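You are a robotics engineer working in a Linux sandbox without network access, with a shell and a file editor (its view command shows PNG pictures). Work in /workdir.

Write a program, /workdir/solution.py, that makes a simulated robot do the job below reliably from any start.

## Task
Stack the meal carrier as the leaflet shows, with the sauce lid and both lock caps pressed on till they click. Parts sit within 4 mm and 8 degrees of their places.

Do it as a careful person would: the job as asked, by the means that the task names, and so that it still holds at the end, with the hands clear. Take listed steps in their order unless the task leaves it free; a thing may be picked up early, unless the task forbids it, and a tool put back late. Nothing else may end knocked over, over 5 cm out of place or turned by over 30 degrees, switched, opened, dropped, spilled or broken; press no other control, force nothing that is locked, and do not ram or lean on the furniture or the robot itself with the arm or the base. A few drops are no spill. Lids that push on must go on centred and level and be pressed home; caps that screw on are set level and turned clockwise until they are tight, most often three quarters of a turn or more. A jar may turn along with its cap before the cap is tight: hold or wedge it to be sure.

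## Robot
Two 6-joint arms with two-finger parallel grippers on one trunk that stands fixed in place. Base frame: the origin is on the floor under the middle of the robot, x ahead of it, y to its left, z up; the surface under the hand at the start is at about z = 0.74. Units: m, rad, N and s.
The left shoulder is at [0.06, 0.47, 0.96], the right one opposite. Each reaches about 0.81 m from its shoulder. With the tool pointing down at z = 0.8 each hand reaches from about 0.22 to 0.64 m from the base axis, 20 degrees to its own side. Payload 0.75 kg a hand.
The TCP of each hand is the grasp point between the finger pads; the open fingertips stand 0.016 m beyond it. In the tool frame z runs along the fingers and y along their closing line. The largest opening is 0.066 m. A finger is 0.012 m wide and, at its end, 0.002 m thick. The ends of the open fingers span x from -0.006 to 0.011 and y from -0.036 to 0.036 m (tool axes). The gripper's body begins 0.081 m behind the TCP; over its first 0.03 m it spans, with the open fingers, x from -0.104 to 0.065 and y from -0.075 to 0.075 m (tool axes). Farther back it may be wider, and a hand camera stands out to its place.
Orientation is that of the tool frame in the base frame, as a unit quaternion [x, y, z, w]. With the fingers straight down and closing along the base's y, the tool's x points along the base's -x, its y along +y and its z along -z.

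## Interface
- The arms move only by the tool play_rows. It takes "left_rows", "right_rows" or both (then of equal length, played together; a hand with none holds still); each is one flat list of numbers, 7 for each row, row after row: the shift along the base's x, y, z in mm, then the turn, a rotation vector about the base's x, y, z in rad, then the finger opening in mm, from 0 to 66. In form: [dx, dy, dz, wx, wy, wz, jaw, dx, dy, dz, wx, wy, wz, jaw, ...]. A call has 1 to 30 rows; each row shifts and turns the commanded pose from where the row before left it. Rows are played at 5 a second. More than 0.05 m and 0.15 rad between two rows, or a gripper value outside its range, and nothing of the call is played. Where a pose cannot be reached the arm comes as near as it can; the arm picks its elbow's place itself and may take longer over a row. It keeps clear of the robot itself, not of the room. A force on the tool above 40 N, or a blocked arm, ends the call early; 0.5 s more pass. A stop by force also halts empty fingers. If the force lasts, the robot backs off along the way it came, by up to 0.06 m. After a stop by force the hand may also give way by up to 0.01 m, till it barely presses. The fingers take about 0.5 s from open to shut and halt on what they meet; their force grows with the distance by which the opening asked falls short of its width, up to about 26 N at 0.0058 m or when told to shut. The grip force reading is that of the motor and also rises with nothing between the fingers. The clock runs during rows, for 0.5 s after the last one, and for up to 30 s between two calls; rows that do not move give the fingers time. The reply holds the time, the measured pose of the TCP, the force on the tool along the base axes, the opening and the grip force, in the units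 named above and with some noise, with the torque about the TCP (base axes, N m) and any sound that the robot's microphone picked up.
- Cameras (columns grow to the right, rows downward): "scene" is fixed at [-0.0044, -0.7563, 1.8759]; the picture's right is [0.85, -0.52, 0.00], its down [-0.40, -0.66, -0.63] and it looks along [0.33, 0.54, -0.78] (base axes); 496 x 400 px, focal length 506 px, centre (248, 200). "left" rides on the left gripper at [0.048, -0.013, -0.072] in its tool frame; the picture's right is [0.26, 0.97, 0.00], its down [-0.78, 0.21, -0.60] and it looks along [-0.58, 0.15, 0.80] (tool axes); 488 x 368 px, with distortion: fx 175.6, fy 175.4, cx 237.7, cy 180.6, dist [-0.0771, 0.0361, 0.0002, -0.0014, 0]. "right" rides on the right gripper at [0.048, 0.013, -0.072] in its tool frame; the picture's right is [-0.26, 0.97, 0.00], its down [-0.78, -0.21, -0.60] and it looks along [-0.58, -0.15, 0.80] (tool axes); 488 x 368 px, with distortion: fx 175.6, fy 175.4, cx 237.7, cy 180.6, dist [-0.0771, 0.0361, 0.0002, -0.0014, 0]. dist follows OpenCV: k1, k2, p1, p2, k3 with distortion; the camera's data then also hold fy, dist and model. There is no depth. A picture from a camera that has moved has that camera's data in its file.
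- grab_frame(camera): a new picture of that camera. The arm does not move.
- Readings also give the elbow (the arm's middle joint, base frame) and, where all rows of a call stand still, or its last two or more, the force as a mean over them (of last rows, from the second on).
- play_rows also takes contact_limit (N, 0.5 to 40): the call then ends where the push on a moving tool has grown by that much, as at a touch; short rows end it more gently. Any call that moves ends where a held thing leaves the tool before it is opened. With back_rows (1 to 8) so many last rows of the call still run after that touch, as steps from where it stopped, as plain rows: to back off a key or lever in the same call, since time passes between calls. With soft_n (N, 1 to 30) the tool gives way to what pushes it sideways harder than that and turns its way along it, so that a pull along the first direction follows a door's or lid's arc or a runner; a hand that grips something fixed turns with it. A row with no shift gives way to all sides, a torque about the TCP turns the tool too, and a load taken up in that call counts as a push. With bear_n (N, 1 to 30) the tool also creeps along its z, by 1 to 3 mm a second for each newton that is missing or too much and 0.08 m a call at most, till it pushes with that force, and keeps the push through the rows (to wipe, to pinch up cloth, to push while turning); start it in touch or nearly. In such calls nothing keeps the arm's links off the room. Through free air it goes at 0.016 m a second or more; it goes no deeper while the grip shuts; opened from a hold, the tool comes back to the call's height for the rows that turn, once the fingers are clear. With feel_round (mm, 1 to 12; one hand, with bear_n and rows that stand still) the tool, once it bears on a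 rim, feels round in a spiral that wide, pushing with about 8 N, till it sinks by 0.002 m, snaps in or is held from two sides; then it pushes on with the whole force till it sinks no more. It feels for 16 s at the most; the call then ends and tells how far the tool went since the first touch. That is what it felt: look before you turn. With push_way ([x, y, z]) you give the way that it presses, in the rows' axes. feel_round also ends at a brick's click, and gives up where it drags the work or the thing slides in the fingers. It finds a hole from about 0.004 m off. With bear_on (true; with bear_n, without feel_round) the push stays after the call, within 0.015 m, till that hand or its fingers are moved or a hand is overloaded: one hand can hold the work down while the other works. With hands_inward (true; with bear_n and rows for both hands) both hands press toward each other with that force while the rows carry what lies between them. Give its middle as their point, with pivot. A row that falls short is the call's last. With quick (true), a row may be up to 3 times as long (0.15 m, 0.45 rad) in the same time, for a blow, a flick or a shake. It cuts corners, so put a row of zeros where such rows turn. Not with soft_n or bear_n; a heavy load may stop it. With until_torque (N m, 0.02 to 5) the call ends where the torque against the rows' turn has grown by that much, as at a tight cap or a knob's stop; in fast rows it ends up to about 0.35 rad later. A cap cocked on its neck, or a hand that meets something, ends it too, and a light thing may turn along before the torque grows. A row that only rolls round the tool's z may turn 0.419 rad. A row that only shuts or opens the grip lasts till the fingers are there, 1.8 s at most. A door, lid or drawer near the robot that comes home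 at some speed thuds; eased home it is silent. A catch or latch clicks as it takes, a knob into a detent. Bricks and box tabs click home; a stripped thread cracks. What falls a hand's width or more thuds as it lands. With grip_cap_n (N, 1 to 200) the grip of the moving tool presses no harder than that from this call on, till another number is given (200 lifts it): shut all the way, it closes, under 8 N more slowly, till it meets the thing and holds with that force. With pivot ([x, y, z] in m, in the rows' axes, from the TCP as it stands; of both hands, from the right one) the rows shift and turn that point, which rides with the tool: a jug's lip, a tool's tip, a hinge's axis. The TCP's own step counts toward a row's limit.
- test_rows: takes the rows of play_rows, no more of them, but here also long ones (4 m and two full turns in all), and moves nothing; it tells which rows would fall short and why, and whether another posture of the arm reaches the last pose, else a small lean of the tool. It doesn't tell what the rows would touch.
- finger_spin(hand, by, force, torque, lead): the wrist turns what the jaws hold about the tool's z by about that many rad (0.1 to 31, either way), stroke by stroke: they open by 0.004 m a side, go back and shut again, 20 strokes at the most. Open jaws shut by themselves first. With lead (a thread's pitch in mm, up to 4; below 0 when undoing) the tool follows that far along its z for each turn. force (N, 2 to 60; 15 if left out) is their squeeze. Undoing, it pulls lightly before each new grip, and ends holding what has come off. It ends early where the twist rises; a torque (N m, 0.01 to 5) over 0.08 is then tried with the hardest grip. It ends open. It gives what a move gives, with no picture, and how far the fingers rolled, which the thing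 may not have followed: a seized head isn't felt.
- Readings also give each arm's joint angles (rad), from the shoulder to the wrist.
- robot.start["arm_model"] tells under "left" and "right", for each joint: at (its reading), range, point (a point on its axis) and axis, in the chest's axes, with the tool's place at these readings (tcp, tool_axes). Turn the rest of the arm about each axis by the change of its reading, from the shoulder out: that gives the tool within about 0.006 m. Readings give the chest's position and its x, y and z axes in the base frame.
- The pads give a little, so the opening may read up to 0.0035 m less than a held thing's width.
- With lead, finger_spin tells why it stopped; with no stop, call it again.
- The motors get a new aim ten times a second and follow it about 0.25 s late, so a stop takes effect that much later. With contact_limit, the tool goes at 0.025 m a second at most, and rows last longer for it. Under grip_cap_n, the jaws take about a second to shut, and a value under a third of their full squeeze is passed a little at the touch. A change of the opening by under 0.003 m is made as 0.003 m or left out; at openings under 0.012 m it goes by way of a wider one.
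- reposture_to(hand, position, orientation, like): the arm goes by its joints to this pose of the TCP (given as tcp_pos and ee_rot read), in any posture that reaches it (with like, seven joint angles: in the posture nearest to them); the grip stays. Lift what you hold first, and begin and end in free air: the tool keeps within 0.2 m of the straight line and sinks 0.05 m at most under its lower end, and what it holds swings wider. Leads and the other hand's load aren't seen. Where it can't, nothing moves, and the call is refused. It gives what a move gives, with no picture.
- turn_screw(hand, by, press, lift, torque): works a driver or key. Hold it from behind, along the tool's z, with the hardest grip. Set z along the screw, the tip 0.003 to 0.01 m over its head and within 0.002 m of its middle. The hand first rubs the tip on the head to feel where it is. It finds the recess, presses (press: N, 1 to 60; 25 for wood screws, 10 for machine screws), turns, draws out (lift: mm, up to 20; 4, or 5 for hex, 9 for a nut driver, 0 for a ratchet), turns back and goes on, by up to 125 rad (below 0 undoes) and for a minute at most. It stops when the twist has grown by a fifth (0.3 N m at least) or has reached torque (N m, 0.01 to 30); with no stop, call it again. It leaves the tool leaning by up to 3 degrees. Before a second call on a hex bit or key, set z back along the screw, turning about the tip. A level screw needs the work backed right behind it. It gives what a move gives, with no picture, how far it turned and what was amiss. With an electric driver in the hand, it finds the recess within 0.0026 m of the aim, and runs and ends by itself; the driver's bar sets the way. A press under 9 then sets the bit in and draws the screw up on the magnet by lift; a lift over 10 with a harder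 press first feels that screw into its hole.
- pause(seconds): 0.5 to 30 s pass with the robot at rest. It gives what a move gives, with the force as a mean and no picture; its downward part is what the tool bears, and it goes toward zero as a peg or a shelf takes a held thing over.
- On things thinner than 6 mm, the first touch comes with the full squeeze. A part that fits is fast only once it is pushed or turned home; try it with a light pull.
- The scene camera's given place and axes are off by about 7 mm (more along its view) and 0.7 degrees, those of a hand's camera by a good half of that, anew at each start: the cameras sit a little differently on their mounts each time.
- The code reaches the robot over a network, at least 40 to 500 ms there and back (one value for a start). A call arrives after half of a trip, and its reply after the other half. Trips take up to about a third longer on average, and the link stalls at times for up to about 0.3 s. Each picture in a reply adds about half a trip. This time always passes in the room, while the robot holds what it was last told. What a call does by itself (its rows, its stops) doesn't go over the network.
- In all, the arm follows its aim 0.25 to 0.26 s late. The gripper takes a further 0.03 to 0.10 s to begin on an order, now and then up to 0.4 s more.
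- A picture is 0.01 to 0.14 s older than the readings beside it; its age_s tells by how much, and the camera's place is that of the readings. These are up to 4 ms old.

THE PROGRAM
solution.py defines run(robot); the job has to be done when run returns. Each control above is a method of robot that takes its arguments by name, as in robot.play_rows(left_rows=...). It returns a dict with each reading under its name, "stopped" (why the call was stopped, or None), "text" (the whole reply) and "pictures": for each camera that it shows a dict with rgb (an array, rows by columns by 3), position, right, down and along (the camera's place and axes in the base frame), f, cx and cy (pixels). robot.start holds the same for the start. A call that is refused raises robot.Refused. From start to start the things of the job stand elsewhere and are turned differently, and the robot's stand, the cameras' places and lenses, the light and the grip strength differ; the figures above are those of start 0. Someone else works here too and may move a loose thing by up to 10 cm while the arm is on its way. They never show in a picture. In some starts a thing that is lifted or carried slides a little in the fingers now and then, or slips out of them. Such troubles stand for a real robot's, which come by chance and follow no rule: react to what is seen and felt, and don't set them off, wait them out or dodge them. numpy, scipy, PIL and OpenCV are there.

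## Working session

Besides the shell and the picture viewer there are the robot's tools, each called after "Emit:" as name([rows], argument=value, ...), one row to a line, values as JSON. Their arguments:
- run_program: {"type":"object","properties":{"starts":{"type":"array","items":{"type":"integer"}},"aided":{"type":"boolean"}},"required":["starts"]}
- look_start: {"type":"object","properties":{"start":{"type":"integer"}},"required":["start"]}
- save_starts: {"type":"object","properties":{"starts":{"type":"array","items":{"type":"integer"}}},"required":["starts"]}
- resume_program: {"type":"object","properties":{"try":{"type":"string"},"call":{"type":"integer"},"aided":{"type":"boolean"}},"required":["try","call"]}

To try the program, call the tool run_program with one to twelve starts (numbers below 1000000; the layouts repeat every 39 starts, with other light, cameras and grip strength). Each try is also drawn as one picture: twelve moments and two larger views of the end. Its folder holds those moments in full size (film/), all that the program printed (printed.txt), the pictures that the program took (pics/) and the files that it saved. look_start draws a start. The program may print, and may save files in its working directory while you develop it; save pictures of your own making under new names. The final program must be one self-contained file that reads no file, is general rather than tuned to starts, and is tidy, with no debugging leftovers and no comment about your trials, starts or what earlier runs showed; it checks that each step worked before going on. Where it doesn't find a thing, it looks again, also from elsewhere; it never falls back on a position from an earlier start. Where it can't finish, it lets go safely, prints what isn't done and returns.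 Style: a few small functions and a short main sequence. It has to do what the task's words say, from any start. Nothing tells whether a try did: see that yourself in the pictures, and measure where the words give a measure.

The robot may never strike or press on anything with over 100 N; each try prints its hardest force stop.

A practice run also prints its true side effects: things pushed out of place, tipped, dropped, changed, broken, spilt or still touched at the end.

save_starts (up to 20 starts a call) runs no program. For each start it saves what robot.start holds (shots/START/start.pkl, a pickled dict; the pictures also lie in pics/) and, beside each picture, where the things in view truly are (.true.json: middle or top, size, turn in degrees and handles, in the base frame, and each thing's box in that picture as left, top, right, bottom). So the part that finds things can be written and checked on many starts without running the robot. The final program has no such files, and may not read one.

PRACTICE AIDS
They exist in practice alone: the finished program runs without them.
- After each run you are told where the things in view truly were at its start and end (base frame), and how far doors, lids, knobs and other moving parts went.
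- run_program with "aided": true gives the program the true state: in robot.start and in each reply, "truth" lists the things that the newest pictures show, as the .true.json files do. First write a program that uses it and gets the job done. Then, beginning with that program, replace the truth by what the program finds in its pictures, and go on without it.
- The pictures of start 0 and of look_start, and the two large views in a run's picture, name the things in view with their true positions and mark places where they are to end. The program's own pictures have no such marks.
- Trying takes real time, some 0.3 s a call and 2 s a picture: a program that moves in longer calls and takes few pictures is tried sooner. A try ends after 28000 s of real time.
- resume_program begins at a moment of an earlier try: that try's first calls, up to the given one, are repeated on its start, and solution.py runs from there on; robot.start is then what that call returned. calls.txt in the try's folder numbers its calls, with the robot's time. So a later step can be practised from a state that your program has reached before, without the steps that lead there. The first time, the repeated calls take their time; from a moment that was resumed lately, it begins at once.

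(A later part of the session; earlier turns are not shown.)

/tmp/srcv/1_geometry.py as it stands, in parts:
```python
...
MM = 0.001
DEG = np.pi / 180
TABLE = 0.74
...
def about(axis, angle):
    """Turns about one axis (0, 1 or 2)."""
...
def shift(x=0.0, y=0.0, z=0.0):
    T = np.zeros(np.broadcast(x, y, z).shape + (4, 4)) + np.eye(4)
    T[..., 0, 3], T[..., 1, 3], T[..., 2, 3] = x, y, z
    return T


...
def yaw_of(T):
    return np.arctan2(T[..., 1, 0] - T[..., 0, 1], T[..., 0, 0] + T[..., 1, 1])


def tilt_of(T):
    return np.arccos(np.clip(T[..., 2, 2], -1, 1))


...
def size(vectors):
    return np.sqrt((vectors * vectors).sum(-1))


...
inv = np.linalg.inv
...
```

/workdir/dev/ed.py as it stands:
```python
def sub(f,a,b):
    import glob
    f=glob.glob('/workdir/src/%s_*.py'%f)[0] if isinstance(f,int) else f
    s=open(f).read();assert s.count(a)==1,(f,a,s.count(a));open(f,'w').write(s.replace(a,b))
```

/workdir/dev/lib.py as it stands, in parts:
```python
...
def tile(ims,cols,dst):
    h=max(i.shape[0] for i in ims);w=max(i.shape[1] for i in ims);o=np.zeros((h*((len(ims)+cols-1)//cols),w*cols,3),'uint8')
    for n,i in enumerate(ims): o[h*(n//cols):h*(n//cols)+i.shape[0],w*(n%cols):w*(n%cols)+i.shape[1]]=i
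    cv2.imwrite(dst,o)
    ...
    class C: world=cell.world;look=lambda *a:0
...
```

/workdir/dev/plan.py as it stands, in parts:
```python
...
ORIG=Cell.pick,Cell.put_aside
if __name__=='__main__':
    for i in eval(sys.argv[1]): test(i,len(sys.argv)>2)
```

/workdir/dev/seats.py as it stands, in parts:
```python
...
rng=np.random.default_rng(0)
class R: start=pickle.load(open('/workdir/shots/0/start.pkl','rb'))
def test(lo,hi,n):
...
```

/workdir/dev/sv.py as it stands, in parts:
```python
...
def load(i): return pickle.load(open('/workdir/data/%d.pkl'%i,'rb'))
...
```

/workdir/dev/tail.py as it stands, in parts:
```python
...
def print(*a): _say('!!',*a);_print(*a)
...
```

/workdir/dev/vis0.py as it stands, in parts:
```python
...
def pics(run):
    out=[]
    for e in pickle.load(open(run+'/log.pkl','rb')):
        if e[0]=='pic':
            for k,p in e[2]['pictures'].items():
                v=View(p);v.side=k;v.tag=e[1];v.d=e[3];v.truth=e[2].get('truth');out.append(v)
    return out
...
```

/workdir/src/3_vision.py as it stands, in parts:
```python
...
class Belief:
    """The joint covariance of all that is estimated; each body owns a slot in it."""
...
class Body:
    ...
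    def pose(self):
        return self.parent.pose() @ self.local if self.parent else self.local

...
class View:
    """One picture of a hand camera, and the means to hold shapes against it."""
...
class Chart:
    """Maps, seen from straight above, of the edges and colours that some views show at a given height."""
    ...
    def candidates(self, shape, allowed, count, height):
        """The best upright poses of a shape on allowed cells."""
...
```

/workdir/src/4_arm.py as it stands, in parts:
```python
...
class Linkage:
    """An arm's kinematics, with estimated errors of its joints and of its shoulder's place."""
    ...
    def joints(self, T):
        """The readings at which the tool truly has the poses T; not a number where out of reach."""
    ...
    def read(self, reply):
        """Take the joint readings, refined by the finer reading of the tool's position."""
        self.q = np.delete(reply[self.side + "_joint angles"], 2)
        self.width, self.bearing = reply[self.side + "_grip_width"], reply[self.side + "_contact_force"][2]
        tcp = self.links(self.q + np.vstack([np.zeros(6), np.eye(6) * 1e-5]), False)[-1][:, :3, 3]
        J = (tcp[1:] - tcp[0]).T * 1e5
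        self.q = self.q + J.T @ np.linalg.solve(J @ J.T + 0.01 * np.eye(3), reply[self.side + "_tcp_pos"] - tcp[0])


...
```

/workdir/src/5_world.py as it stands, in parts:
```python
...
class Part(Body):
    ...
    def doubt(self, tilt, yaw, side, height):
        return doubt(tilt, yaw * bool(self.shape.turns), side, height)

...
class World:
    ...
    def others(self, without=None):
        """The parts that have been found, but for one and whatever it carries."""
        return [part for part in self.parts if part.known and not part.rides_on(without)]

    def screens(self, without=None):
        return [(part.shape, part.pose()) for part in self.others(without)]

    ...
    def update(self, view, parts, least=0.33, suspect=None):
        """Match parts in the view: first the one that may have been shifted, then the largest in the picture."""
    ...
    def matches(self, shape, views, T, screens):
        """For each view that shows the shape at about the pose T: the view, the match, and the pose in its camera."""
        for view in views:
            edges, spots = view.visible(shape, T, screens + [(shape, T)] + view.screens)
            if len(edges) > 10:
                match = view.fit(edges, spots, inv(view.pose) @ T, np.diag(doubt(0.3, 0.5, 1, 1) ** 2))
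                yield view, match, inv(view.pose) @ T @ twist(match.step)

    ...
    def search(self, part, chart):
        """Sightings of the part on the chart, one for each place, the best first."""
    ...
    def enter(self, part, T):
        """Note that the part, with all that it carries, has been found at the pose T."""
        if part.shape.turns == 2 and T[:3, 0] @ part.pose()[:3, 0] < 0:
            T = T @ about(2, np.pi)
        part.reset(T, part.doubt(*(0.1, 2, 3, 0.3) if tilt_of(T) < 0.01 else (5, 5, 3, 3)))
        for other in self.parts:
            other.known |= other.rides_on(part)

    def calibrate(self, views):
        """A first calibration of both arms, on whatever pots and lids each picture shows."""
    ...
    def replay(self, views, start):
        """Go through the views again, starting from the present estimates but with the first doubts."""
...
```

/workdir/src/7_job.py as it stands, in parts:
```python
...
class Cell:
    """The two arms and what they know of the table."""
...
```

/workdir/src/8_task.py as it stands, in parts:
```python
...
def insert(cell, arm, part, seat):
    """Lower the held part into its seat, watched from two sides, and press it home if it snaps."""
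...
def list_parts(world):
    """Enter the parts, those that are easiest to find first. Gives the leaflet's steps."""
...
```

```bash
cd /workdir && sed -n 1,309p src/3_vision.py
```

```text
# ---------------------------------------------------------------- what is known of the places

class Belief:
    """The joint covariance of all that is estimated; each body owns a slot in it."""

    def __init__(self):
        self.cov, self.bodies = np.zeros((0, 0)), []

    def enrol(self, body, sigma):
        self.bodies.append(body)
        self.cov = block_diag(self.cov, np.diag(np.square(sigma)))
        return slice(len(self.cov) - len(sigma), len(self.cov))

    def dismiss(self, body):
        """Forget the body that was enrolled last."""
        self.bodies.remove(body)
        self.cov = self.cov[:body.slot.start, :body.slot.start]

    def fade(self, slot, keep, cov):
        """Keep only a share of what ties this slot to the others, and add fresh doubt."""
        self.cov[slot] *= keep
        self.cov[:, slot] *= keep
        self.cov[slot, slot] += cov

    def learn(self, jacobian, prior, step, posterior):
        """Take in that some quantity was measured to lie `step` from where it was expected."""
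        gain = self.cov @ jacobian.T @ inv(prior)
        self.cov -= gain @ (prior - posterior) @ gain.T
        self.cov = (self.cov + self.cov.T) / 2
        for body in self.bodies:
            body.correct(gain[body.slot] @ step)


def doubt(tilt, yaw, side, height):
    """Standard deviations of a pose, from degrees and mm."""
    return np.array([tilt * DEG, tilt * DEG, yaw * DEG, side * MM, side * MM, height * MM])


class Body:
    """Something rigid whose pose is estimated relative to its parent (None: the table)."""

    def __init__(self, belief, local, sigma, parent=None):
        self.belief, self.local, self.parent = belief, local, parent
        self.slot = belief.enrol(self, sigma)

    def pose(self):
        return self.parent.pose() @ self.local if self.parent else self.local

    def jacobian(self):
        J = self.parent.jacobian() if self.parent else np.zeros((6, len(self.belief.cov)))
        J[:, self.slot] = adjoint(self.pose())
        return J

    def correct(self, step):
        self.local = self.local @ twist(step)

    def reset(self, T, sigma, parent=None, frame=np.eye(4)):
        """Start afresh at the pose T, with doubts that hold in a frame of the body."""
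        self.parent, self.local = parent, inv(parent.pose()) @ T if parent else T
        self.loosen(sigma, frame, keep=0)

    def loosen(self, sigma, frame=np.eye(4), keep=1):
        root = adjoint(frame) * sigma
        self.belief.fade(self.slot, keep, root @ root.T)


# ---------------------------------------------------------------- pictures

def blur(image, sigma):
    return cv2.GaussianBlur(image, (0, 0), sigma)


def sample(image, pixels):
    flat = pixels.reshape(-1, pixels.shape[-2], 2).astype(np.float32)
    values = cv2.remap(image, flat, None, cv2.INTER_LINEAR, borderMode=cv2.BORDER_CONSTANT)
    return values.reshape(pixels.shape[:-1] + image.shape[2:])


def edge_field(image):
    """For each pixel, how clear an edge it is and which way it faces (as a doubled angle)."""
    dx, dy = (cv2.Sobel(image, -1, *order, scale=1 / 8) for order in ((1, 0), (0, 1)))
    xx, xy, yy = (cv2.transform(a * b, np.ones((1, 3))) for a, b in ((dx, dx), (dx, dy), (dy, dy)))
    return np.dstack([xx - yy, 2 * xy]) / (blur(xx + yy, 1.5) + 2)[..., None]


def likeness(tones, mean, width):
    return np.exp(-0.5 * cv2.transform(((tones - np.float32(mean)) / np.float32(width)) ** 2, np.ones((1, 3))))


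def doubled(normals):
    x, y = normals[..., 0], normals[..., 1]
    return np.stack([x * x - y * y, 2 * x * y], -1)


def breadth(normals, weights):
    """The sum of the weights of edge points if they face all ways alike, falling to nothing if they are parallel."""
    return 2 * np.sqrt(abs(np.linalg.det((normals.T * weights) @ normals)))


# Quality is the share of the outline that is borne out; `even` is less if only edges of one direction are.
Match = namedtuple("Match", "step cov quality even weight tint")


class View:
    """One picture of a hand camera, and the means to hold shapes against it."""

    def __init__(self, arm, picture, screens=()):
        self.arm, self.q, self.opening, self.screens = arm, arm.q, round(arm.width / MM), list(screens)
        self.focal = np.array([picture["f"], picture["fy"]])
        self.centre = np.array([picture["cx"], picture["cy"]]) - 0.5
        self.lens = np.array(picture["dist"])
        self.rgb = picture["rgb"]
        self.image = blur(100 * np.sqrt(self.rgb / np.float32(255) + 0.02), 0.5)
        self.place()

    def place(self):
        """Work out where the camera was, what its fingers leave free, and the colours."""
        self.pose = self.arm.camera_at(self.q)
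        self.free = self.free_pixels()
        field = edge_field(self.image) * self.free[..., None]
        self.fields = {sigma: blur(field, sigma) * sigma / 2 for sigma in (1.5, 3)}
        table = self.pixels(carry(inv(self.pose), TABLE_POINTS))
        logs = np.log(self.rgb / np.float32(255) + 0.04)
        seen = sample(self.free, table) > 0.99
        logs = logs - np.median(sample(logs, table)[seen] if seen.sum() > 20 else logs[self.free > 0], axis=0)
        tones = cv2.transform(logs, np.array([[0.3, 0.5, 0.2], [1, -1, 0], [0, -1, 1]]))
        self.colours = [np.uint8(255 * self.free * np.max([likeness(tones, *shade) for shade in shades], axis=0))
                        for shades in COLOURS.values()]

    def free_pixels(self):
        rows, columns = self.rgb.shape[:2]
        grid = np.stack(np.meshgrid(np.arange(1.5, columns, 4), np.arange(1.5, rows, 4)), -1)
        rays = cv2.undistortPoints((grid.reshape(-1, 1, 2) - self.centre) / self.focal, np.eye(3), self.lens)
        mount = self.arm.camera.local
        ends = carry(mount, np.c_[rays[:, 0], np.ones(len(rays))])
        hidden = sum(solid.hides(ends, mount[:3, 3], -1.2 * MM) for solid in hand_shape(self.opening, False).solids)
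        free = cv2.resize((hidden == 0).astype(np.float32).reshape(grid.shape[:2]), (columns, rows), interpolation=0)
        return cv2.erode(free, np.ones((5, 5)), borderValue=0)

    def pixels(self, points):
        """Project points given in the camera's frame; those behind it land outside the picture."""
        depth = np.maximum(points[..., 2], 1e-3)
        x, y = points[..., 0] / depth, points[..., 1] / depth
        square = np.minimum(x * x + y * y, 5)
        k1, k2, p1, p2 = self.lens[:4]
        gain = 1 + square * (k1 + k2 * square) + 2 * (p1 * y + p2 * x).clip(-0.1, 0.1)
        return np.stack([x * gain + p2 * square, y * gain + p1 * square], -1) * self.focal + self.centre

    def trace(self, edges, T):
        """Edge points of a shape at the pose T in the camera: places, pixels, normals, weights."""
        points = carry(T, edges[:, :3])
        tangents = edges[:, 3:6] @ np.swapaxes(T[..., :3, :3], -1, -2)
        away = points - tangents * (points * tangents).sum(-1, keepdims=True)
        lean = (edges[:, 8] / size(away)).clip(-0.9, 0.9)[..., None]
        points = points + lean * (np.sqrt(1 - lean ** 2) * np.cross(tangents, away) - lean * away)
        pixels = self.pixels(points)
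        along = self.pixels(points + tangents * 1e-4) - pixels
        weights = edges[:, 7] * np.minimum(size(along) * 1e4 * edges[:, 6] / 3, 1)
        return points, pixels, unit(along[..., ::-1] * [1, -1]), weights

    def score(self, edges, spots, T, sigma):
        """How well the picture bears out edges and colours at each of the poses T."""
        _, pixels, normals, weights = self.trace(edges, T)
        total = ((sample(self.fields[sigma], pixels) * doubled(normals)).sum(-1) * weights).sum(-1)
        return total + self.colour_match(spots, T).sum(-1) * SPOT_WEIGHT

    def colour_match(self, spots, T):
        if not len(spots):
            return np.zeros(T.shape[:-2] + (0,))
        return sample(self.colours[int(spots[0, 3])], self.pixels(carry(T, spots[:, :3]))) / 255

    def nearest_edges(self, pixels, normals, reach):
        """For each pixel, how far along its normal the best edge lies, and how clear it is (0 to 1)."""
        steps = np.arange(-reach - 1, reach + 1.01, 0.5)
        across = pixels[:, None] + steps[:, None] * normals[:, None]
        along = normals[:, None, ::-1] * [1, -1]
        profiles = [sample(self.image, across + k * along) for k in (-1, 0, 1)]
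        mean = sum(profiles) / 3
        slope = size(mean[:, 2:] - mean[:, :-2]) - 0.5 * size(profiles[2] - profiles[0])[:, 1:-1]
        before, here, after = slope[:, :-2], slope[:, 1:-1], slope[:, 2:]
        offsets = steps[2:-2] + 0.25 * (before - after) / np.minimum(before - 2 * here + after, -1e-6)
        clear = np.where((here >= before) & (here > after) & (here > 0), here ** 2 / (here ** 2 + 6), 0)
        best = np.arange(len(pixels)), (clear * np.exp(-(steps[2:-2] / reach) ** 2)).argmax(1)
        return offsets[best].clip(-reach, reach), clear[best]

    def align(self, edges, T, prior, step):
        """Pull the shape onto the picture's edges: the step from T, its covariance, and the points' support."""
        for reach in (4, 2.5, 1.5, 1.5):
            here = T @ twist(step)
            points, pixels, normals, weights = self.trace(edges, here)
            slack = np.hypot(1, self.focal[0] * SHAPE_ERROR / points[:, 2])
            variance = EDGE_VARIANCE * slack ** 2 * (1 + (SLIVER / weights.sum()) ** 2)
            moved = self.trace(edges, here @ twist(np.eye(6) * 1e-5))[1]
            J = ((moved - pixels) * normals).sum(-1).T * 1e5
            offsets, clear = self.nearest_edges(pixels, normals, reach)
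            change = np.zeros(6)
            for _ in range(3):
                support = clear / (1 + ((offsets - J @ change) / (0.3 + 0.35 * reach) / slack) ** 2) ** 2
                weighted = J.T * weights * support / variance
                posterior = inv(weighted @ J + inv(prior))
                change = posterior @ (weighted @ offsets - np.linalg.solve(prior, step))
            step = step + change
        return step, posterior, support * weights, weights, normals

    def fit(self, edges, spots, T, prior):
        """The likeliest step from T within the prior, its covariance, and the share of edges borne out."""
        few = edges[::len(edges) // 100 + 1]
        steps = DICE.normal(size=(1500, 6))
        steps[0] = 0
        odds = (steps ** 2).sum(1)
        steps = steps @ np.linalg.cholesky(prior).T
        shifts = self.pixels(carry(T @ twist(steps[:40]), few[:, :3]))
        wander = np.median(size(shifts - shifts[0]))
        count = int(np.clip(12 * wander ** 2, 1, len(steps)))
        scores = self.score(few, spots, T @ twist(steps[:count]), 3 if wander > 4 else 1.5)
        results = []
        for i in np.argsort(0.2 * odds[:count] - scores)[:int(np.clip(wander * 1.5, 1, 10))]:
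            step, posterior, support, weights, normals = self.align(edges, T, prior, steps[i])
            colour = self.colour_match(spots, T @ twist(step))
            merit = support.sum() + SPOT_WEIGHT * colour.sum() - 0.5 * step @ np.linalg.solve(prior, step)
            tint = min(1, (colour.sum() + 1) / (0.3 * len(colour) + 1))
            quality = support.sum() / weights.sum()
            even = min(quality, 1.2 * breadth(normals, support) / (breadth(normals, weights) + 0.02 * weights.sum()))
            results.append((merit, Match(step, posterior, quality, even, weights.sum(), tint)))
        return max(results, key=lambda result: result[0])[1]

    def bore(self, T):
        """The evidence that a lock cap, at the pose T in the camera, shows its dark bore at its foot."""
        middle, ring = (np.median(sample(self.image, self.pixels(carry(T, rim(radius, 0, MM)))).sum(-1))
                        for radius in (2 * MM, 7 * MM))
        return max(T[:3, 2] @ unit(T[:3, 3]) - 0.25, 0) * (0.83 - middle / ring) if ring else 0

    def covers(self, T):
        """Whether the place T lies in or near the picture."""
        return (abs(self.pixels((inv(self.pose) @ T)[:3, 3]) - self.centre) < self.centre + 60).all()

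    def visible(self, shape, T, screens):
        """The edges and spots of a shape at T (in the world) that none of the screens (shape, pose) hides."""
        relative = inv(self.pose) @ T
        points = np.vstack([self.trace(shape.edges, relative)[0], carry(relative, shape.spots[:, :3])])
        shown = sample(self.free, self.pixels(points)) > 0.99
        for screen, S in screens if shown.any() else ():
            back = inv(S) @ self.pose
            local = carry(back, points)
            if screen.near(local[shown], back[:3, 3]):
                for solid in screen.solids:
                    shown &= ~solid.hides(local, back[:3, 3])
        return shape.edges[shown[:len(shape.edges)]], shape.spots[shown[len(shape.edges):]]


SPOT_WEIGHT = 1.0
EDGE_VARIANCE = 0.7
SHAPE_ERROR = 0.5 * MM
SLIVER = 40     # an outline with less weight in sight than this is trusted less
TABLE_POINTS = np.array(corners(spread(0.22, 0.7, 0.02), spread(-0.55, 0.5, 0.02), [TABLE]))


class Chart:
    """Maps, seen from straight above, of the edges and colours that some views show at a given height."""
    CELL = 2.5 * MM

    def __init__(self, views, low=(0.17, -0.85), high=(0.95, 0.65)):
        self.views, self.levels = views, {}
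        self.grid = np.dstack(np.meshgrid(*(np.arange(a, b, self.CELL) for a, b in zip(low, high)), [0.0]))

    def level(self, z, colour):
        """The map of a colour at the height z or, with no colour, the two maps of the edges."""
        z = round(z / 0.005) * 0.005
        if (z, colour) not in self.levels:
            total, count = 0, 0.25
            for view in self.views:
                points = carry(inv(view.pose), self.grid + [0, 0, z]).astype(np.float32)
                pixels = view.pixels(points).astype(np.float32)
                weight = cv2.erode(sample(view.free, pixels), None) * np.minimum(0.42 / size(points), 1) ** 4
                maps = (edge_field(sample(view.image, pixels)) if colour is None
                        else sample(view.colours[colour], pixels)[..., None] / np.float32(255))
                total, count = total + maps * weight[..., None], count + weight
            self.levels[z, colour] = [np.pad(blur(layer / count, 1.2), 100) for layer in np.moveaxis(total, 2, 0)]
        return self.levels[z, colour]

    def scores(self, shape, T):
        """How well the shape fits, posed as T but shifted to each second cell."""
        edges = shape.edges[(abs(shape.edges[:, 5]) < 0.1) & (shape.edges[:, 8] == 0)]
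        edges = edges[::len(edges) // 120 + 1]
        facing = -doubled(edges[:, 3:6] @ T[:3, :3].T) * edges[:, 7:8] / len(edges)
        terms = [(p, None, layer, w[layer]) for p, w in zip(carry(T, edges[:, :3]), facing) for layer in (0, 1)]
        terms += [(p, int(colour), 0, 0.6 / len(shape.spots))
                  for p, colour in zip(carry(T, shape.spots[:, :3]), shape.spots[:, 3])]
        rows, columns = self.grid.shape[:2]
        total = np.zeros(self.grid[::2, ::2].shape[:2], np.float32)
        for p, colour, layer, weight in terms:
            x, y = (p[:2] / self.CELL).round().astype(int) + 100
            total += np.float32(weight) * self.level(p[2], colour)[layer][y:y + rows:2, x:x + columns:2]
        return total

    def candidates(self, shape, allowed, count, height):
        """The best upright poses of a shape on allowed cells."""
        step = max(0.007 / size(shape.edges[:, :2]).max(), 3 * DEG)
        yaws = spread(*shape.yaws, step)[:-1] if shape.turns else [0]
        scores = np.array([self.scores(shape, shift(z=height) @ about(2, yaw)) for yaw in yaws])
        cells = self.grid[::2, ::2]
        best = scores.max(0) * allowed(cells)
        for _ in range(count):
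            i, j = np.unravel_index(best.argmax(), best.shape)
            if best[i, j] > 0.08:
                yield shift(*cells[i, j, :2], height) @ about(2, yaws[scores[:, i, j].argmax()])
            best[size(cells - cells[i, j]) < 0.025] = 0
```

```bash
cd /workdir && cat > dev/pics.py <<'E'
"""crop a run's pictures round a true place"""
from lib import *
import json
run,P,first,last=sys.argv[1],np.array(eval(sys.argv[2])),int(sys.argv[3]),int(sys.argv[4]);ims=[]
for f in sorted(glob.glob(f'/workdir/runs/{run}/pics/*.json')):
    n=int(os.path.basename(f).split('_')[0])
    if not first<=n<=last or 'scene' in f: continue
    c=json.load(open(f));R=np.array([c['right'],c['down'],c['along']]);p=R@(P-c['position'])
    if p[2]<.02: continue
    px=cv2.projectPoints(p[None],np.zeros(3),np.zeros(3),np.array([[c['f'],0,c['cx']],[0,c['fy'],c['cy']],[0,0,1.]]),np.array(c['dist']))[0].ravel()
    if not(0<px[0]<488 and 0<px[1]<368) or size(p)>.4: continue
    im=cv2.imread(f[:-4]+'png');im=cv2.copyMakeBorder(im,60,60,60,60,0);x,y=px.astype(int)+60
    im=cv2.resize(im[y-55:y+55,x-55:x+55],None,fx=2.4,fy=2.4,interpolation=cv2.INTER_CUBIC)
    cv2.putText(im,os.path.basename(f)[:5]+' %.0f'%(size(p)*1000),(3,14),0,.5,(0,0,255),1);ims.append(im)
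print(len(ims));tile(ims[:20],5,'/workdir/v/pics.png')
E
python dev/pics.py 039_start395 "(.391,-.439,.759)" 285 410; ls runs/039_start395/pics | grep png | tr '\n' ' ' | cut -c900-; sed -n 246,300p runs/039_start395/calls.txt | awk '{printf "%s:%s:%s ",$1,$2,substr($4,1,1)}'
```

```text
19
t.png 213_left.png 216_right.png 218_right.png 221_right.png 225_right.png 227_left.png 230_right.png 231_left.png 235_right.png 236_left.png 243_right.png 244_left.png 248_right.png 249_left.png 253_left.png 255_left.png 257_left.png 262_left.png 264_right.png 268_left.png 269_right.png 272_left.png 273_right.png 278_left.png 279_right.png 286_left.png 287_right.png 290_right.png 292_right.png 295_right.png 297_right.png 299_right.png 302_right.png 304_right.png 307_right.png 309_right.png 311_right.png 313_right.png 316_left.png 319_left.png 321_left.png 323_left.png 326_right.png 329_right.png 331_right.png 333_right.png 335_right.png 338_right.png 341_left.png 343_left.png 345_left.png 347_left.png 349_left.png 352_left.png 355_right.png 357_right.png 359_right.png 362_right.png 364_right.png 366_right.png 369_left.png 371_left.png 373_left.png 376_left.png 379_right.png 381_right.png 383_right.png 385_right.png 388_right.png 390_right.png 392_right.png 394_right.png 397_left.png 399_left.png 401_left.png 403_left.png 406_left.png 408_left.png 
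246:409.9:p 247:411.9:p 248:413.9:p 249:415.2:p 250:417.0:p 251:417.1:g 252:417.4:g 253:421.0:p 254:425.7:p 255:425.7:g 256:428.2:p 257:428.2:g 258:447.7:p 259:447.8:g 260:450.6:p 261:450.7:g 262:453.0:p 263:453.1:g 264:455.1:p 265:462.1:p 266:462.1:g 267:466.1:p 268:466.1:g 269:475.5:p 270:475.6:g 271:481.3:p 272:481.3:g 273:486.4:p 274:486.4:g 275:488.7:p 276:488.8:g 277:493.1:p 278:496.1:p 279:496.2:g 280:501.1:p 281:501.2:g 282:506.2:p 283:506.3:g 284:512.1:p 285:512.2:g 286:520.3:p 287:524.7:p 288:524.8:g 289:528.7:p 290:528.8:g 291:542.7:p 292:542.8:g 293:548.1:p 294:548.2:g 295:553.5:p 296:553.5:g 297:557.9:p 298:557.9:g 299:562.4:p 300:565.6:p 
```

View /workdir/v/pics.png

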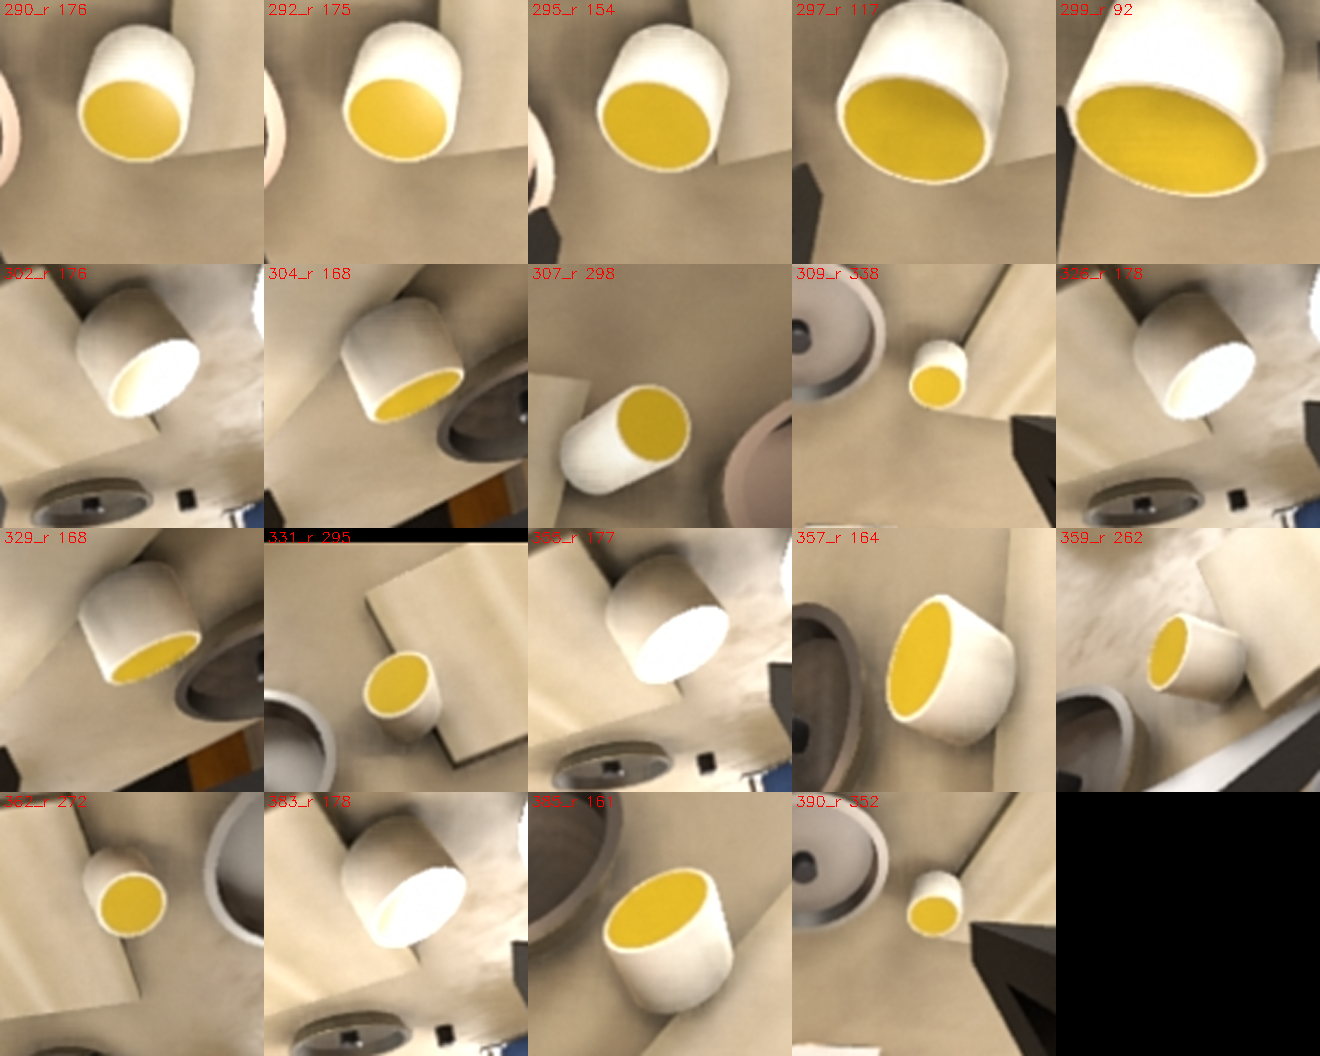

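```bash
cd /workdir && cat > dev/again.py <<'E'
"""rebuild the survey of an unlogged run from its pictures"""
from lib import *
import json
class R: start=pickle.load(open('/workdir/shots/0/start.pkl','rb'))
def load(cell,run,n,width=66):
    f=[f for f in glob.glob(f'/workdir/runs/{run}/pics/{n:03d}_*.json') if 'scene' not in f][0]
    c=json.load(open(f));arm=cell.arms['right' in f];C=np.eye(4);M=np.array([c['right'],c['down'],c['along']]).T;u,_,v=np.linalg.svd(M);C[:3,:3]=u@v;C[:3,3]=c['position']
    plain=Linkage(Belief(),arm.side);arm.q=plain.joints(C@inv(plain.camera.local));arm.width=width*MM
    c['rgb']=cv2.imread(f[:-4]+'png')[...,::-1].copy();return View(arm,c)
def numbers(run): return sorted(int(os.path.basename(f).split('_')[0]) for f in glob.glob(f'/workdir/runs/{run}/pics/*.json') if 'scene' not in f)
def surveyed(run):
    cell=Cell(R);steps=list_parts(cell.world);ns=[n for n in numbers(run) if n][:16];views=[load(cell,run,n) for n in ns];w=cell.world
    start=w.belief.cov.copy();w.calibrate(views);chart=Chart(views)
    for part in w.parts:
        for s in [] if part.parent else w.search(part,chart)[:1]:
            print(part.name,'%.2f'%s.rating,s.pose[:3,3],'%.0f'%(tilt_of(s.pose)/DEG))
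            if s.rating>.2: w.enter(part,s.pose)
    w.replay(views,start);return cell
if __name__=='__main__':
    cell=surveyed(sys.argv[1]);pickle.dump(cell.world,open('/tmp/w.pkl','wb')) if 0 else None
    B=cell.world.belief
    pickle.dump((B.cov,[{k:v for k,v in b.__dict__.items() if isinstance(v,(np.ndarray,float,int,bool,str))} for b in B.bodies]),open('/tmp/w_%s.pkl'%sys.argv[1],'wb'))
    for p in cell.world.others(): print(p.name,p.pose()[:3,3])
def restored(run):
    cell=Cell(R);list_parts(cell.world);cov,D=pickle.load(open('/tmp/w_%s.pkl'%run,'rb'));cell.world.belief.cov=cov
    for b,d in zip(cell.world.belief.bodies,D): b.__dict__.update(d)
    return cell
E
time python dev/again.py 039_start395; grep -n "COLOURS" -A9 src/2_shapes.py | head -30
```

```text
leaflet 0.49 [ 0.768  -0.0694  0.74  ] 0
blue pot 0.40 [0.3229 0.1291 0.74  ] 0
yellow pot 0.49 [0.5673 0.1303 0.74  ] 0
red pot 0.39 [0.3257 0.336  0.74  ] 0
lid 0.65 [ 0.309  -0.2321  0.74  ] 0
lid 0.63 [ 0.2829 -0.4404  0.74  ] 0
lid 0.57 [ 0.4993 -0.2325  0.74  ] 0
frame 0.49 [ 0.5684 -0.0643  0.74  ] 0
board 0.50 [ 0.483 -0.416  0.74 ] 0
handle 0.47 [ 0.2882 -0.0662  0.74  ] 0
sauce tub 0.34 [ 0.3838 -0.4441  0.749 ] 0
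sauce lid 0.61 [ 0.6218 -0.3575  0.74  ] 0
lock cap 0.47 [ 0.5897 -0.4442  0.74  ] 0
lock cap 0.41 [0.3893 0.0123 0.74  ] 0
leaflet [ 0.7667 -0.066   0.7402]
blue pot [0.3232 0.1272 0.74  ]
yellow pot [0.5669 0.1272 0.7398]
red pot [0.3274 0.3336 0.74  ]
lid [ 0.3095 -0.2317  0.7399]
lid [ 0.284  -0.4401  0.74  ]
lid [ 0.4992 -0.232   0.74  ]
frame [ 0.567  -0.0649  0.74  ]
board [ 0.4831 -0.4144  0.74  ]
divider [ 0.5334 -0.4149  0.7489]
handle [ 0.2883 -0.0676  0.74  ]
sauce tub [ 0.3824 -0.4431  0.749 ]
sauce lid [ 0.6209 -0.3563  0.74  ]
lock cap [ 0.59   -0.4429  0.74  ]
lock cap [0.3899 0.0114 0.74  ]
57:        rows = np.c_[np.array(points) * MM, np.full(len(points), list(COLOURS).index(colour))]
58-        self.spots = np.vstack([self.spots, rows])
59-        return self
60-
61-
62-def pot_shape(colour=None):
63-    pot = Shape(2 if colour else 0).tube(57.4, 55.2, 0, 54.8).tube(55.2, 0, 0, 3, weight=0)
64-    pot.circle(57.4, 54.8).circle(55.2, 54.8).circle(57.4, 0).circle(55.2, 3, 0.3)
65-    if colour:
66-        pot.paint(colour, np.vstack([rim(57.6, 15, 20), rim(57.6, 30, 20)]))
--
139:COLOURS = {"black": [((-0.9, 0, 0.1), (0.42, 0.1, 0.11))],
140-           "blue": [((-0.4, -0.3, 0.48), (0.6, 0.17, 0.2))],
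141-           "yellow": [((-0.1, 0.1, -0.8), (0.5, 0.15, 0.3)), ((0.35, -0.02, -0.45), (0.25, 0.1, 0.14))],
142-           "red": [((-0.5, 0.65, 0), (0.6, 0.25, 0.15))],
143-           "green": [((-0.2, -0.58, -0.3), (0.5, 0.17, 0.15))],
144-           "wood": [((-0.25, 0.24, -0.13), (0.35, 0.09, 0.1))],
145-           "white": [((0.42, -0.09, 0.16), (0.22, 0.07, 0.08))]}
146-
147-FINGER = [corners((0, 8), (0, 2), (16,)) + corners((19,), (3, 23), (-38,)) + corners((-25, 19), (5, 25), (-56,)),
148-          corners((19, 27), (4, 25), (-43, -54)) + corners((19,), (4, 25), (-37, -58)),
real	1m32.253s
user	1m29.715s
sys	0m2.021s
```

```bash
cd /workdir && cat > dev/again2.py <<'E'
from again import *
run='039_start395';cell=restored(run);w=cell.world;P={p.name:p for p in w.parts};tub=P['sauce tub']
def show(tag,S): print(tag,*['| %.2f %s t%.0f'%(s.rating,(s.pose[:3,3]*1000).round(),tilt_of(s.pose)/DEG) for s in S[:3]],flush=True)
def ex(ns,whole=False):
    views=[load(cell,run,n) for n in ns];T=tub.pose()
    chart=Chart(views) if whole else Chart(views,T[:2,3]-.19,T[:2,3]+.19)
    print('  cands',[(c[:2,3]*1000).round() for c in chart.candidates(tub.shape,functools.partial(w.vacant,tub),5,TABLE)])
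    S=w.search(tub,chart);show(ns,S)
    if S: print('    ',['q%.2f e%.2f t%.2f w%.0f'%(m.quality,m.even,m.tint,m.weight) for _,m,_ in w.matches(tub.shape,views,S[0].pose,w.screens(tub))])
    return S,views
S,views=ex([290,292]);w.enter(tub,S[0].pose)
for v in views: w.update(v,[tub])
for n in(295,297,299):
    v=load(cell,run,n,62);m=w.update(v,[p for p in w.others() if size(p.pose()[:2,3]-tub.pose()[:2,3])<.2],suspect=tub)
    print(n,tub.pose()[:3,3],tilt_of(tub.pose())/DEG,{p.name:round(x.quality,2) for p,x in m.items() if x},cell.arms[1].error[:6]/DEG)
ex([302,304]);ex([326,329]);ex([355,357]);ex([383,385]);ex([307,309,311,313],1);ex([331,333,335,338],1)
E
time python dev/again2.py
```

```text
  cands [array([ 387., -448.]), array([ 507., -453.]), array([ 392., -483.]), array([ 247., -488.]), array([ 437., -453.])]
[290, 292] | 0.44 [ 395. -445.  748.] t20
     ['q0.56 e0.56 t1.00 w111', 'q0.54 e0.54 t1.00 w112']
295 [ 0.393  -0.4453  0.7446] 17.85629566830299 {'sauce tub': np.float64(0.65), 'lid': np.float64(0.58), 'board': np.float64(0.85), 'divider': np.float64(0.08)} [-0.2522  0.2256 -0.1801  0.6911  2.6883 -3.54  ]
297 [ 0.3929 -0.4453  0.7446] 17.939382470601707 {'sauce tub': np.float64(0.69), 'lid': np.float64(0.51), 'board': np.float64(0.73)} [-0.2718  0.2669 -0.2329  0.67    2.6932 -3.5571]
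299 [ 0.3929 -0.4452  0.7448] 18.027152495072876 {'sauce tub': np.float64(0.66), 'lid': np.float64(0.49)} [-0.2691  0.2741 -0.2909  0.6695  2.7477 -3.5584]
  cands [array([ 388., -440.]), array([ 558., -410.]), array([ 488., -300.]), array([ 483., -340.]), array([ 228., -390.])]
[302, 304] | 0.23 [ 394. -443.  747.] t19
     ['q0.51 e0.51 t0.12 w101', 'q0.53 e0.53 t1.00 w92']
  cands [array([ 388., -440.]), array([ 483., -340.]), array([ 508., -300.]), array([ 563., -410.]), array([ 418., -270.])]
[326, 329] | 0.22 [ 394. -441.  747.] t21 | 0.18 [ 481. -338.  749.] t28
     ['q0.47 e0.47 t0.12 w100', 'q0.52 e0.52 t1.00 w90']
  cands [array([ 388., -440.]), array([ 418., -270.]), array([ 458., -275.]), array([ 408., -370.]), array([ 228., -345.])]
[355, 357] | 0.25 [ 393. -441.  745.] t20
     ['q0.43 e0.43 t0.12 w100', 'q0.57 e0.57 t1.00 w104']
  cands [array([ 388., -440.]), array([ 563., -410.]), array([ 503., -550.]), array([ 488., -300.]), array([ 448., -300.])]
[383, 385] | 0.26 [ 391. -440.  746.] t18
     ['q0.45 e0.45 t0.12 w103', 'q0.57 e0.57 t1.00 w107']
  cands [array([ 385., -445.]), array([330.,  40.]), array([335.,  65.]), array([305.,  25.]), array([290.,  75.])]
[307, 309, 311, 313] | 0.43 [ 393. -445.  746.] t19
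     ['q0.57 e0.57 t1.00 w98', 'q0.51 e0.51 t1.00 w62']
  cands [array([ 390., -440.]), array([ 605., -390.]), array([340.,  70.]), array([285.,  80.]), array([340., 190.])]
[331, 333, 335, 338] | 0.36 [ 395. -447.  749.] t19
     ['q0.47 e0.47 t1.00 w81', 'q0.51 e0.51 t1.00 w18']
real	0m49.827s
user	0m45.786s
sys	0m3.532s
```

```bash
cd /workdir && cat > dev/again3.py <<'E'
from again import *
run='039_start395';cell=restored(run);w=cell.world
for n in numbers(run):
    if n<30 or n>330: continue
    f=[f for f in glob.glob(f'/workdir/runs/{run}/pics/{n:03d}_*.json')][0]
    c=json.load(open(f));arm=cell.arms['right' in f];C=np.eye(4);M=np.array([c['right'],c['down'],c['along']]).T;u,_,v=np.linalg.svd(M);C[:3,:3]=u@v;C[:3,3]=c['position']
    plain=Linkage(Belief(),arm.side);arm.q=plain.joints(C@inv(plain.camera.local));T=arm.pose()
    if n>280 or arm.side=='right':print(n,arm.side[0],(T[:3,3]*1000).round(),'z',T[:3,2].round(2),'y',T[:3,1].round(2))
E
python dev/again3.py
```

```text
30 r [ 499. -506. 1049.] z [ 0.31 -0.06 -0.95] y [0.29 0.96 0.04]
33 r [ 420. -369. 1064.] z [-0.04 -0.01 -1.  ] y [-0.97 -0.23  0.04]
35 r [ 501. -232. 1051.] z [ 0.28  0.01 -0.96] y [-0.3   0.95 -0.08]
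38 r [ 378. -177. 1054.] z [ 0.67  0.28 -0.69] y [-0.42  0.9  -0.05]
40 r [ 403. -133. 1039.] z [ 0.02  0.26 -0.97] y [-0.99  0.12  0.01]
43 r [ 292. -152. 1045.] z [ 0.05 -0.04 -1.  ] y [ 0.12  0.99 -0.03]
45 r [ 421. -389. 1073.] z [-0.19  0.03 -0.98] y [ 0.37  0.93 -0.04]
93 r [374.   1. 828.] z [ 0.18  0.17 -0.97] y [-0.71  0.7  -0.  ]
95 r [388.   2. 794.] z [ 0.18  0.17 -0.97] y [-0.71  0.71 -0.  ]
98 r [392.   8. 765.] z [ 0.18  0.17 -0.97] y [-0.71  0.71 -0.01]
102 r [393.  12. 802.] z [ 0.19  0.19 -0.96] y [-0.71  0.7  -0.  ]
105 r [ 417. -165.  806.] z [-0.13  0.21 -0.97] y [-0.82 -0.57 -0.01]
110 r [ 427. -174.  836.] z [-0.14  0.21 -0.97] y [-0.81 -0.59 -0.01]
113 r [548. -28. 901.] z [ 0.31  0.62 -0.72] y [-0.89  0.45  0.  ]
115 r [561.  -3. 878.] z [ 0.32  0.63 -0.7 ] y [-0.89  0.46  0.  ]
117 r [570.  17. 857.] z [ 0.33  0.63 -0.71] y [-0.89  0.46 -0.  ]
134 r [341. -75. 980.] z [-0.1   0.49 -0.87] y [-0.98 -0.18  0.01]
136 r [255. -41. 977.] z [ 0.45  0.16 -0.88] y [-0.34  0.94 -0.  ]
150 r [ 367. -102.  969.] z [-0.45  0.76 -0.48] y [0.86 0.51 0.01]
154 r [368. -99. 972.] z [-0.44  0.76 -0.48] y [0.87 0.5  0.  ]
159 r [369. -98. 974.] z [-0.44  0.76 -0.48] y [0.87 0.5  0.01]
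164 r [369. -98. 975.] z [-0.43  0.76 -0.48] y [0.87 0.5  0.01]
172 r [369. -97. 978.] z [-0.43  0.76 -0.48] y [0.87 0.5  0.02]
176 r [ 536. -449.  856.] z [ 0.01  0.25 -0.97] y [-1.    0.01 -0.01]
178 r [ 533. -438.  816.] z [ 0.    0.25 -0.97] y [-1.    0.01 -0.  ]
180 r [ 533. -431.  789.] z [ 0.    0.25 -0.97] y [-1.    0.01  0.  ]
184 r [ 533. -429.  823.] z [ 0.01  0.26 -0.97] y [-1.    0.01 -0.01]
190 r [314.  -9. 981.] z [ 0.03  0.24 -0.97] y [-0.98  0.19  0.01]
194 r [319.  -8. 841.] z [ 0.05  0.25 -0.97] y [-0.98  0.21 -0.  ]
204 r [316. -11. 817.] z [ 0.05  0.25 -0.97] y [-0.98  0.2  -0.  ]
212 r [312. -29. 853.] z [ 0.05  0.26 -0.96] y [-0.98  0.2   0.  ]
216 r [ 333. -254.  828.] z [-0.28  0.3  -0.91] y [-0.71 -0.71 -0.02]
218 r [ 322. -243.  792.] z [-0.29  0.3  -0.91] y [-0.71 -0.71 -0.  ]
221 r [ 311. -236.  765.] z [-0.3   0.29 -0.91] y [-0.7  -0.71  0.01]
225 r [ 314. -233.  804.] z [-0.28  0.3  -0.91] y [-0.71 -0.7  -0.01]
230 r [318.  -1. 965.] z [ 0.07  0.39 -0.92] y [-0.98  0.19  0.  ]
235 r [320.   3. 831.] z [ 0.09  0.4  -0.91] y [-0.98  0.21 -0.01]
243 r [321.   1. 810.] z [ 0.09  0.4  -0.91] y [-0.98  0.21 -0.  ]
248 r [317. -28. 874.] z [ 0.1   0.41 -0.91] y [-0.98  0.21 -0.01]
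264 r [ 330. -108.  973.] z [-0.16  0.87 -0.47] y [0.98 0.18 0.01]
269 r [ 329. -108.  973.] z [-0.16  0.86 -0.48] y [0.98 0.18 0.01]
273 r [ 329. -108.  973.] z [-0.16  0.86 -0.48] y [0.98 0.18 0.01]
279 r [ 328. -109.  974.] z [-0.16  0.86 -0.48] y [0.98 0.18 0.01]
286 l [339.  60. 928.] z [ 0.01 -0.02 -1.  ] y [ 0.33  0.94 -0.02]
287 r [ 328. -109.  975.] z [-0.16  0.86 -0.48] y [0.98 0.18 0.01]
290 r [ 374. -413.  855.] z [ 0.11 -0.48 -0.87] y [0.99 0.17 0.03]
292 r [ 374. -415.  856.] z [ 0.1  -0.49 -0.87] y [0.99 0.17 0.02]
295 r [ 388. -428.  836.] z [ 0.02 -0.36 -0.93] y [1.   0.01 0.01]
297 r [ 389. -442.  799.] z [ 0.   -0.34 -0.94] y [1. 0. 0.]
299 r [ 389. -451.  772.] z [ 0.   -0.34 -0.94] y [1. 0. 0.]
302 r [ 385. -505.  838.] z [ 0.1   0.67 -0.74] y [-0.99  0.15  0.  ]
304 r [ 433. -479.  841.] z [-0.52  0.43 -0.74] y [-0.64 -0.77  0.  ]
307 r [ 512. -271.  890.] z [ 0.36 -0.66 -0.66] y [-0.87 -0.49  0.01]
309 r [ 275. -326.  956.] z [ 0.25 -0.43 -0.87] y [0.87 0.5  0.01]
311 r [ 552. -254.  930.] z [ 0.07  0.47 -0.88] y [-0.99  0.17  0.01]
313 r [ 419. -206.  910.] z [-0.25  0.43 -0.87] y [-0.86 -0.51 -0.  ]
316 l [536. 250. 966.] z [ 0.08 -0.49 -0.87] y [ 0.98  0.17 -0.  ]
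319 l [395. 308. 897.] z [-0.36 -0.65 -0.67] y [-0.87  0.5  -0.01]
321 l [318. 568. 913.] z [ 0.13 -0.66 -0.74] y [0.98 0.18 0.01]
323 l [504. 603. 917.] z [ 0.12 -0.73 -0.67] y [-0.99 -0.17  0.01]
326 r [ 389. -508.  837.] z [ 0.12  0.66 -0.74] y [-0.98  0.17 -0.01]
329 r [ 434. -481.  839.] z [-0.52  0.44 -0.73] y [-0.65 -0.76 -0.  ]
```

View /workdir/runs/039_start395/film.png

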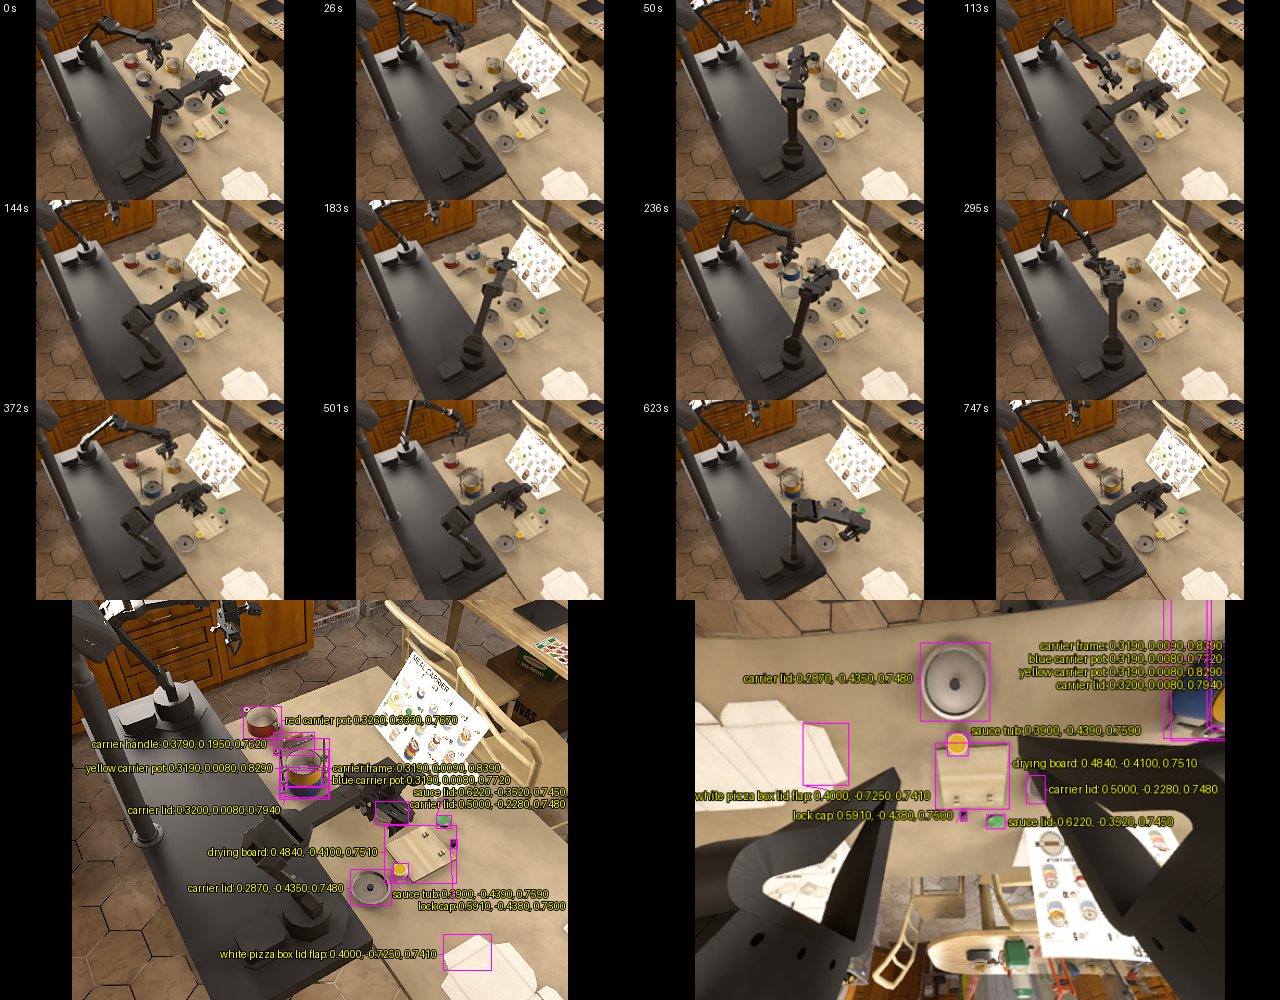

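```bash
cd /workdir && cp -r src old/src_v11 && python - <<'E'
import sys;sys.path.insert(0,'/workdir/dev')
from ed import sub
sub(5,'''        if 0 < boarded < 1 and part.radius < 0.03 or T[2, 3] > TABLE and part.small:
            yield shift(z=0.005) @ upright, doubt(10, 0, 3, 2), 0.85
''','''        uneven = 0 < boarded < 1 and part.radius < 0.03 or T[2, 3] > TABLE
        if uneven or part.known and part.small:
            yield shift(z=0.005) @ upright, doubt(10, 0, 3, 2), 0.85 if uneven else 0.7
''')
E
cat > dev/again4.py <<'E'
from again import *
run='039_start395';cell=restored(run);w=cell.world;P={p.name:p for p in w.parts};tub=P['sauce tub'];board=P['board']
def show(tag,S): print(tag,*['| %.2f %s t%.0f y%.0f'%(s.rating,(s.pose[:3,3]*1000).round(),tilt_of(s.pose)/DEG,yaw_of(s.pose)/DEG) for s in S[:3]],flush=True)
def ex(ns,whole=False):
    views=[load(cell,run,n) for n in ns];T=tub.pose();t=time.time()
    S=w.search(tub,Chart(views) if whole else Chart(views,T[:2,3]-.19,T[:2,3]+.19));show(str(ns)+' %.0fs'%(time.time()-t),S)
if 'old' in os.environ.get('SRC',''):
    views=[load(cell,run,n) for n in [n for n in numbers(run) if n][:16]];chart=Chart(views)
    board.known=P['divider'].known=False;keep=[(p,p.known) for p in w.parts]
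    for p in w.parts[w.parts.index(board):]: p.known=False
    for k in range(2): show('board',w.search(board,chart))
    for p,k in keep: p.known=k
    board.known=True
P['divider'].known=False
board.local=board.local@shift(0,.05,0)@about(2,np.pi)@shift(0,-.05,0)
ex([290,292]);ex([302,304]);ex([326,329]);ex([307,309,311,313],1)
E
(SRC=/workdir/old/src_v11 python dev/again4.py > /tmp/a.txt 2>&1 & python dev/again4.py > /tmp/b.txt 2>&1; wait); echo OLD; cat /tmp/a.txt; echo NEW; cat /tmp/b.txt; grep -n "def board_shape" -A14 src/2_shapes.py
```

```text
OLD
board | 0.52 [ 484. -416.  740.] t0 y-90 | 0.17 [ 521. -415.  740.] t0 y92 | 0.15 [ 570. -412.  740.] t0 y94
board | 0.52 [ 484. -416.  740.] t0 y-90 | 0.17 [ 521. -415.  740.] t0 y92 | 0.15 [ 570. -412.  740.] t0 y95
[290, 292] 5s | 0.28 [ 389. -452.  740.] t0 y0
[302, 304] 6s | 0.12 [ 478. -336.  748.] t26 y-1
[326, 329] 6s
[307, 309, 311, 313] 6s | 0.28 [ 387. -452.  740.] t0 y0 | 0.12 [323.  40. 740.] t0 y0
NEW
[290, 292] 6s | 0.39 [ 395. -447.  745.] t18 y0
[302, 304] 7s | 0.20 [ 391. -442.  747.] t20 y0
[326, 329] 7s | 0.18 [ 391. -442.  748.] t19 y0
[307, 309, 311, 313] 9s | 0.29 [ 387. -452.  740.] t0 y0
121:def board_shape():
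122-    board = Shape(1).solid(Block(corners((-75, 75), (-80, 80), (0, 9))))
123-    board.solid(*(Block(corners((x - 7, x + 7), (y - 3, y + 3), (9, 23))) for x in (-40, 40) for y in (45, 55)))
124-    for z, weight in ((0, 0.5), (9, 1)):
125-        board.line((-75, -80, z), (75, -80, z), (75, 80, z), (-75, 80, z), (-75, -80, z), weight=weight)
126-    return board
127-
128-
129-def leaflet_shape():
130-    face = [(-210, -96, 2), (210, -96, 2), (210, 53, 265), (-210, 53, 265)]
131-    leaflet = Shape(1).solid(Block(face + corners((-210, 210), (-92,), (0,)) + corners((-210, 210), (57,), (263,)), 8))
132-    leaflet.solid(Block(corners((-210, 210), (-90, 96), (0,)) + corners((-210, 210), (54,), (250,)), 10))
133-    leaflet.yaws = (-120 * DEG, -60 * DEG)    # it faces the robot
134-    marks = [(x, -97 + 149 * t, 2 + 263 * t) for x in range(-190, 191, 38) for t in (0.05, 0.95)]
135-    return leaflet.line(*face, face[0]).paint("white", marks)
```

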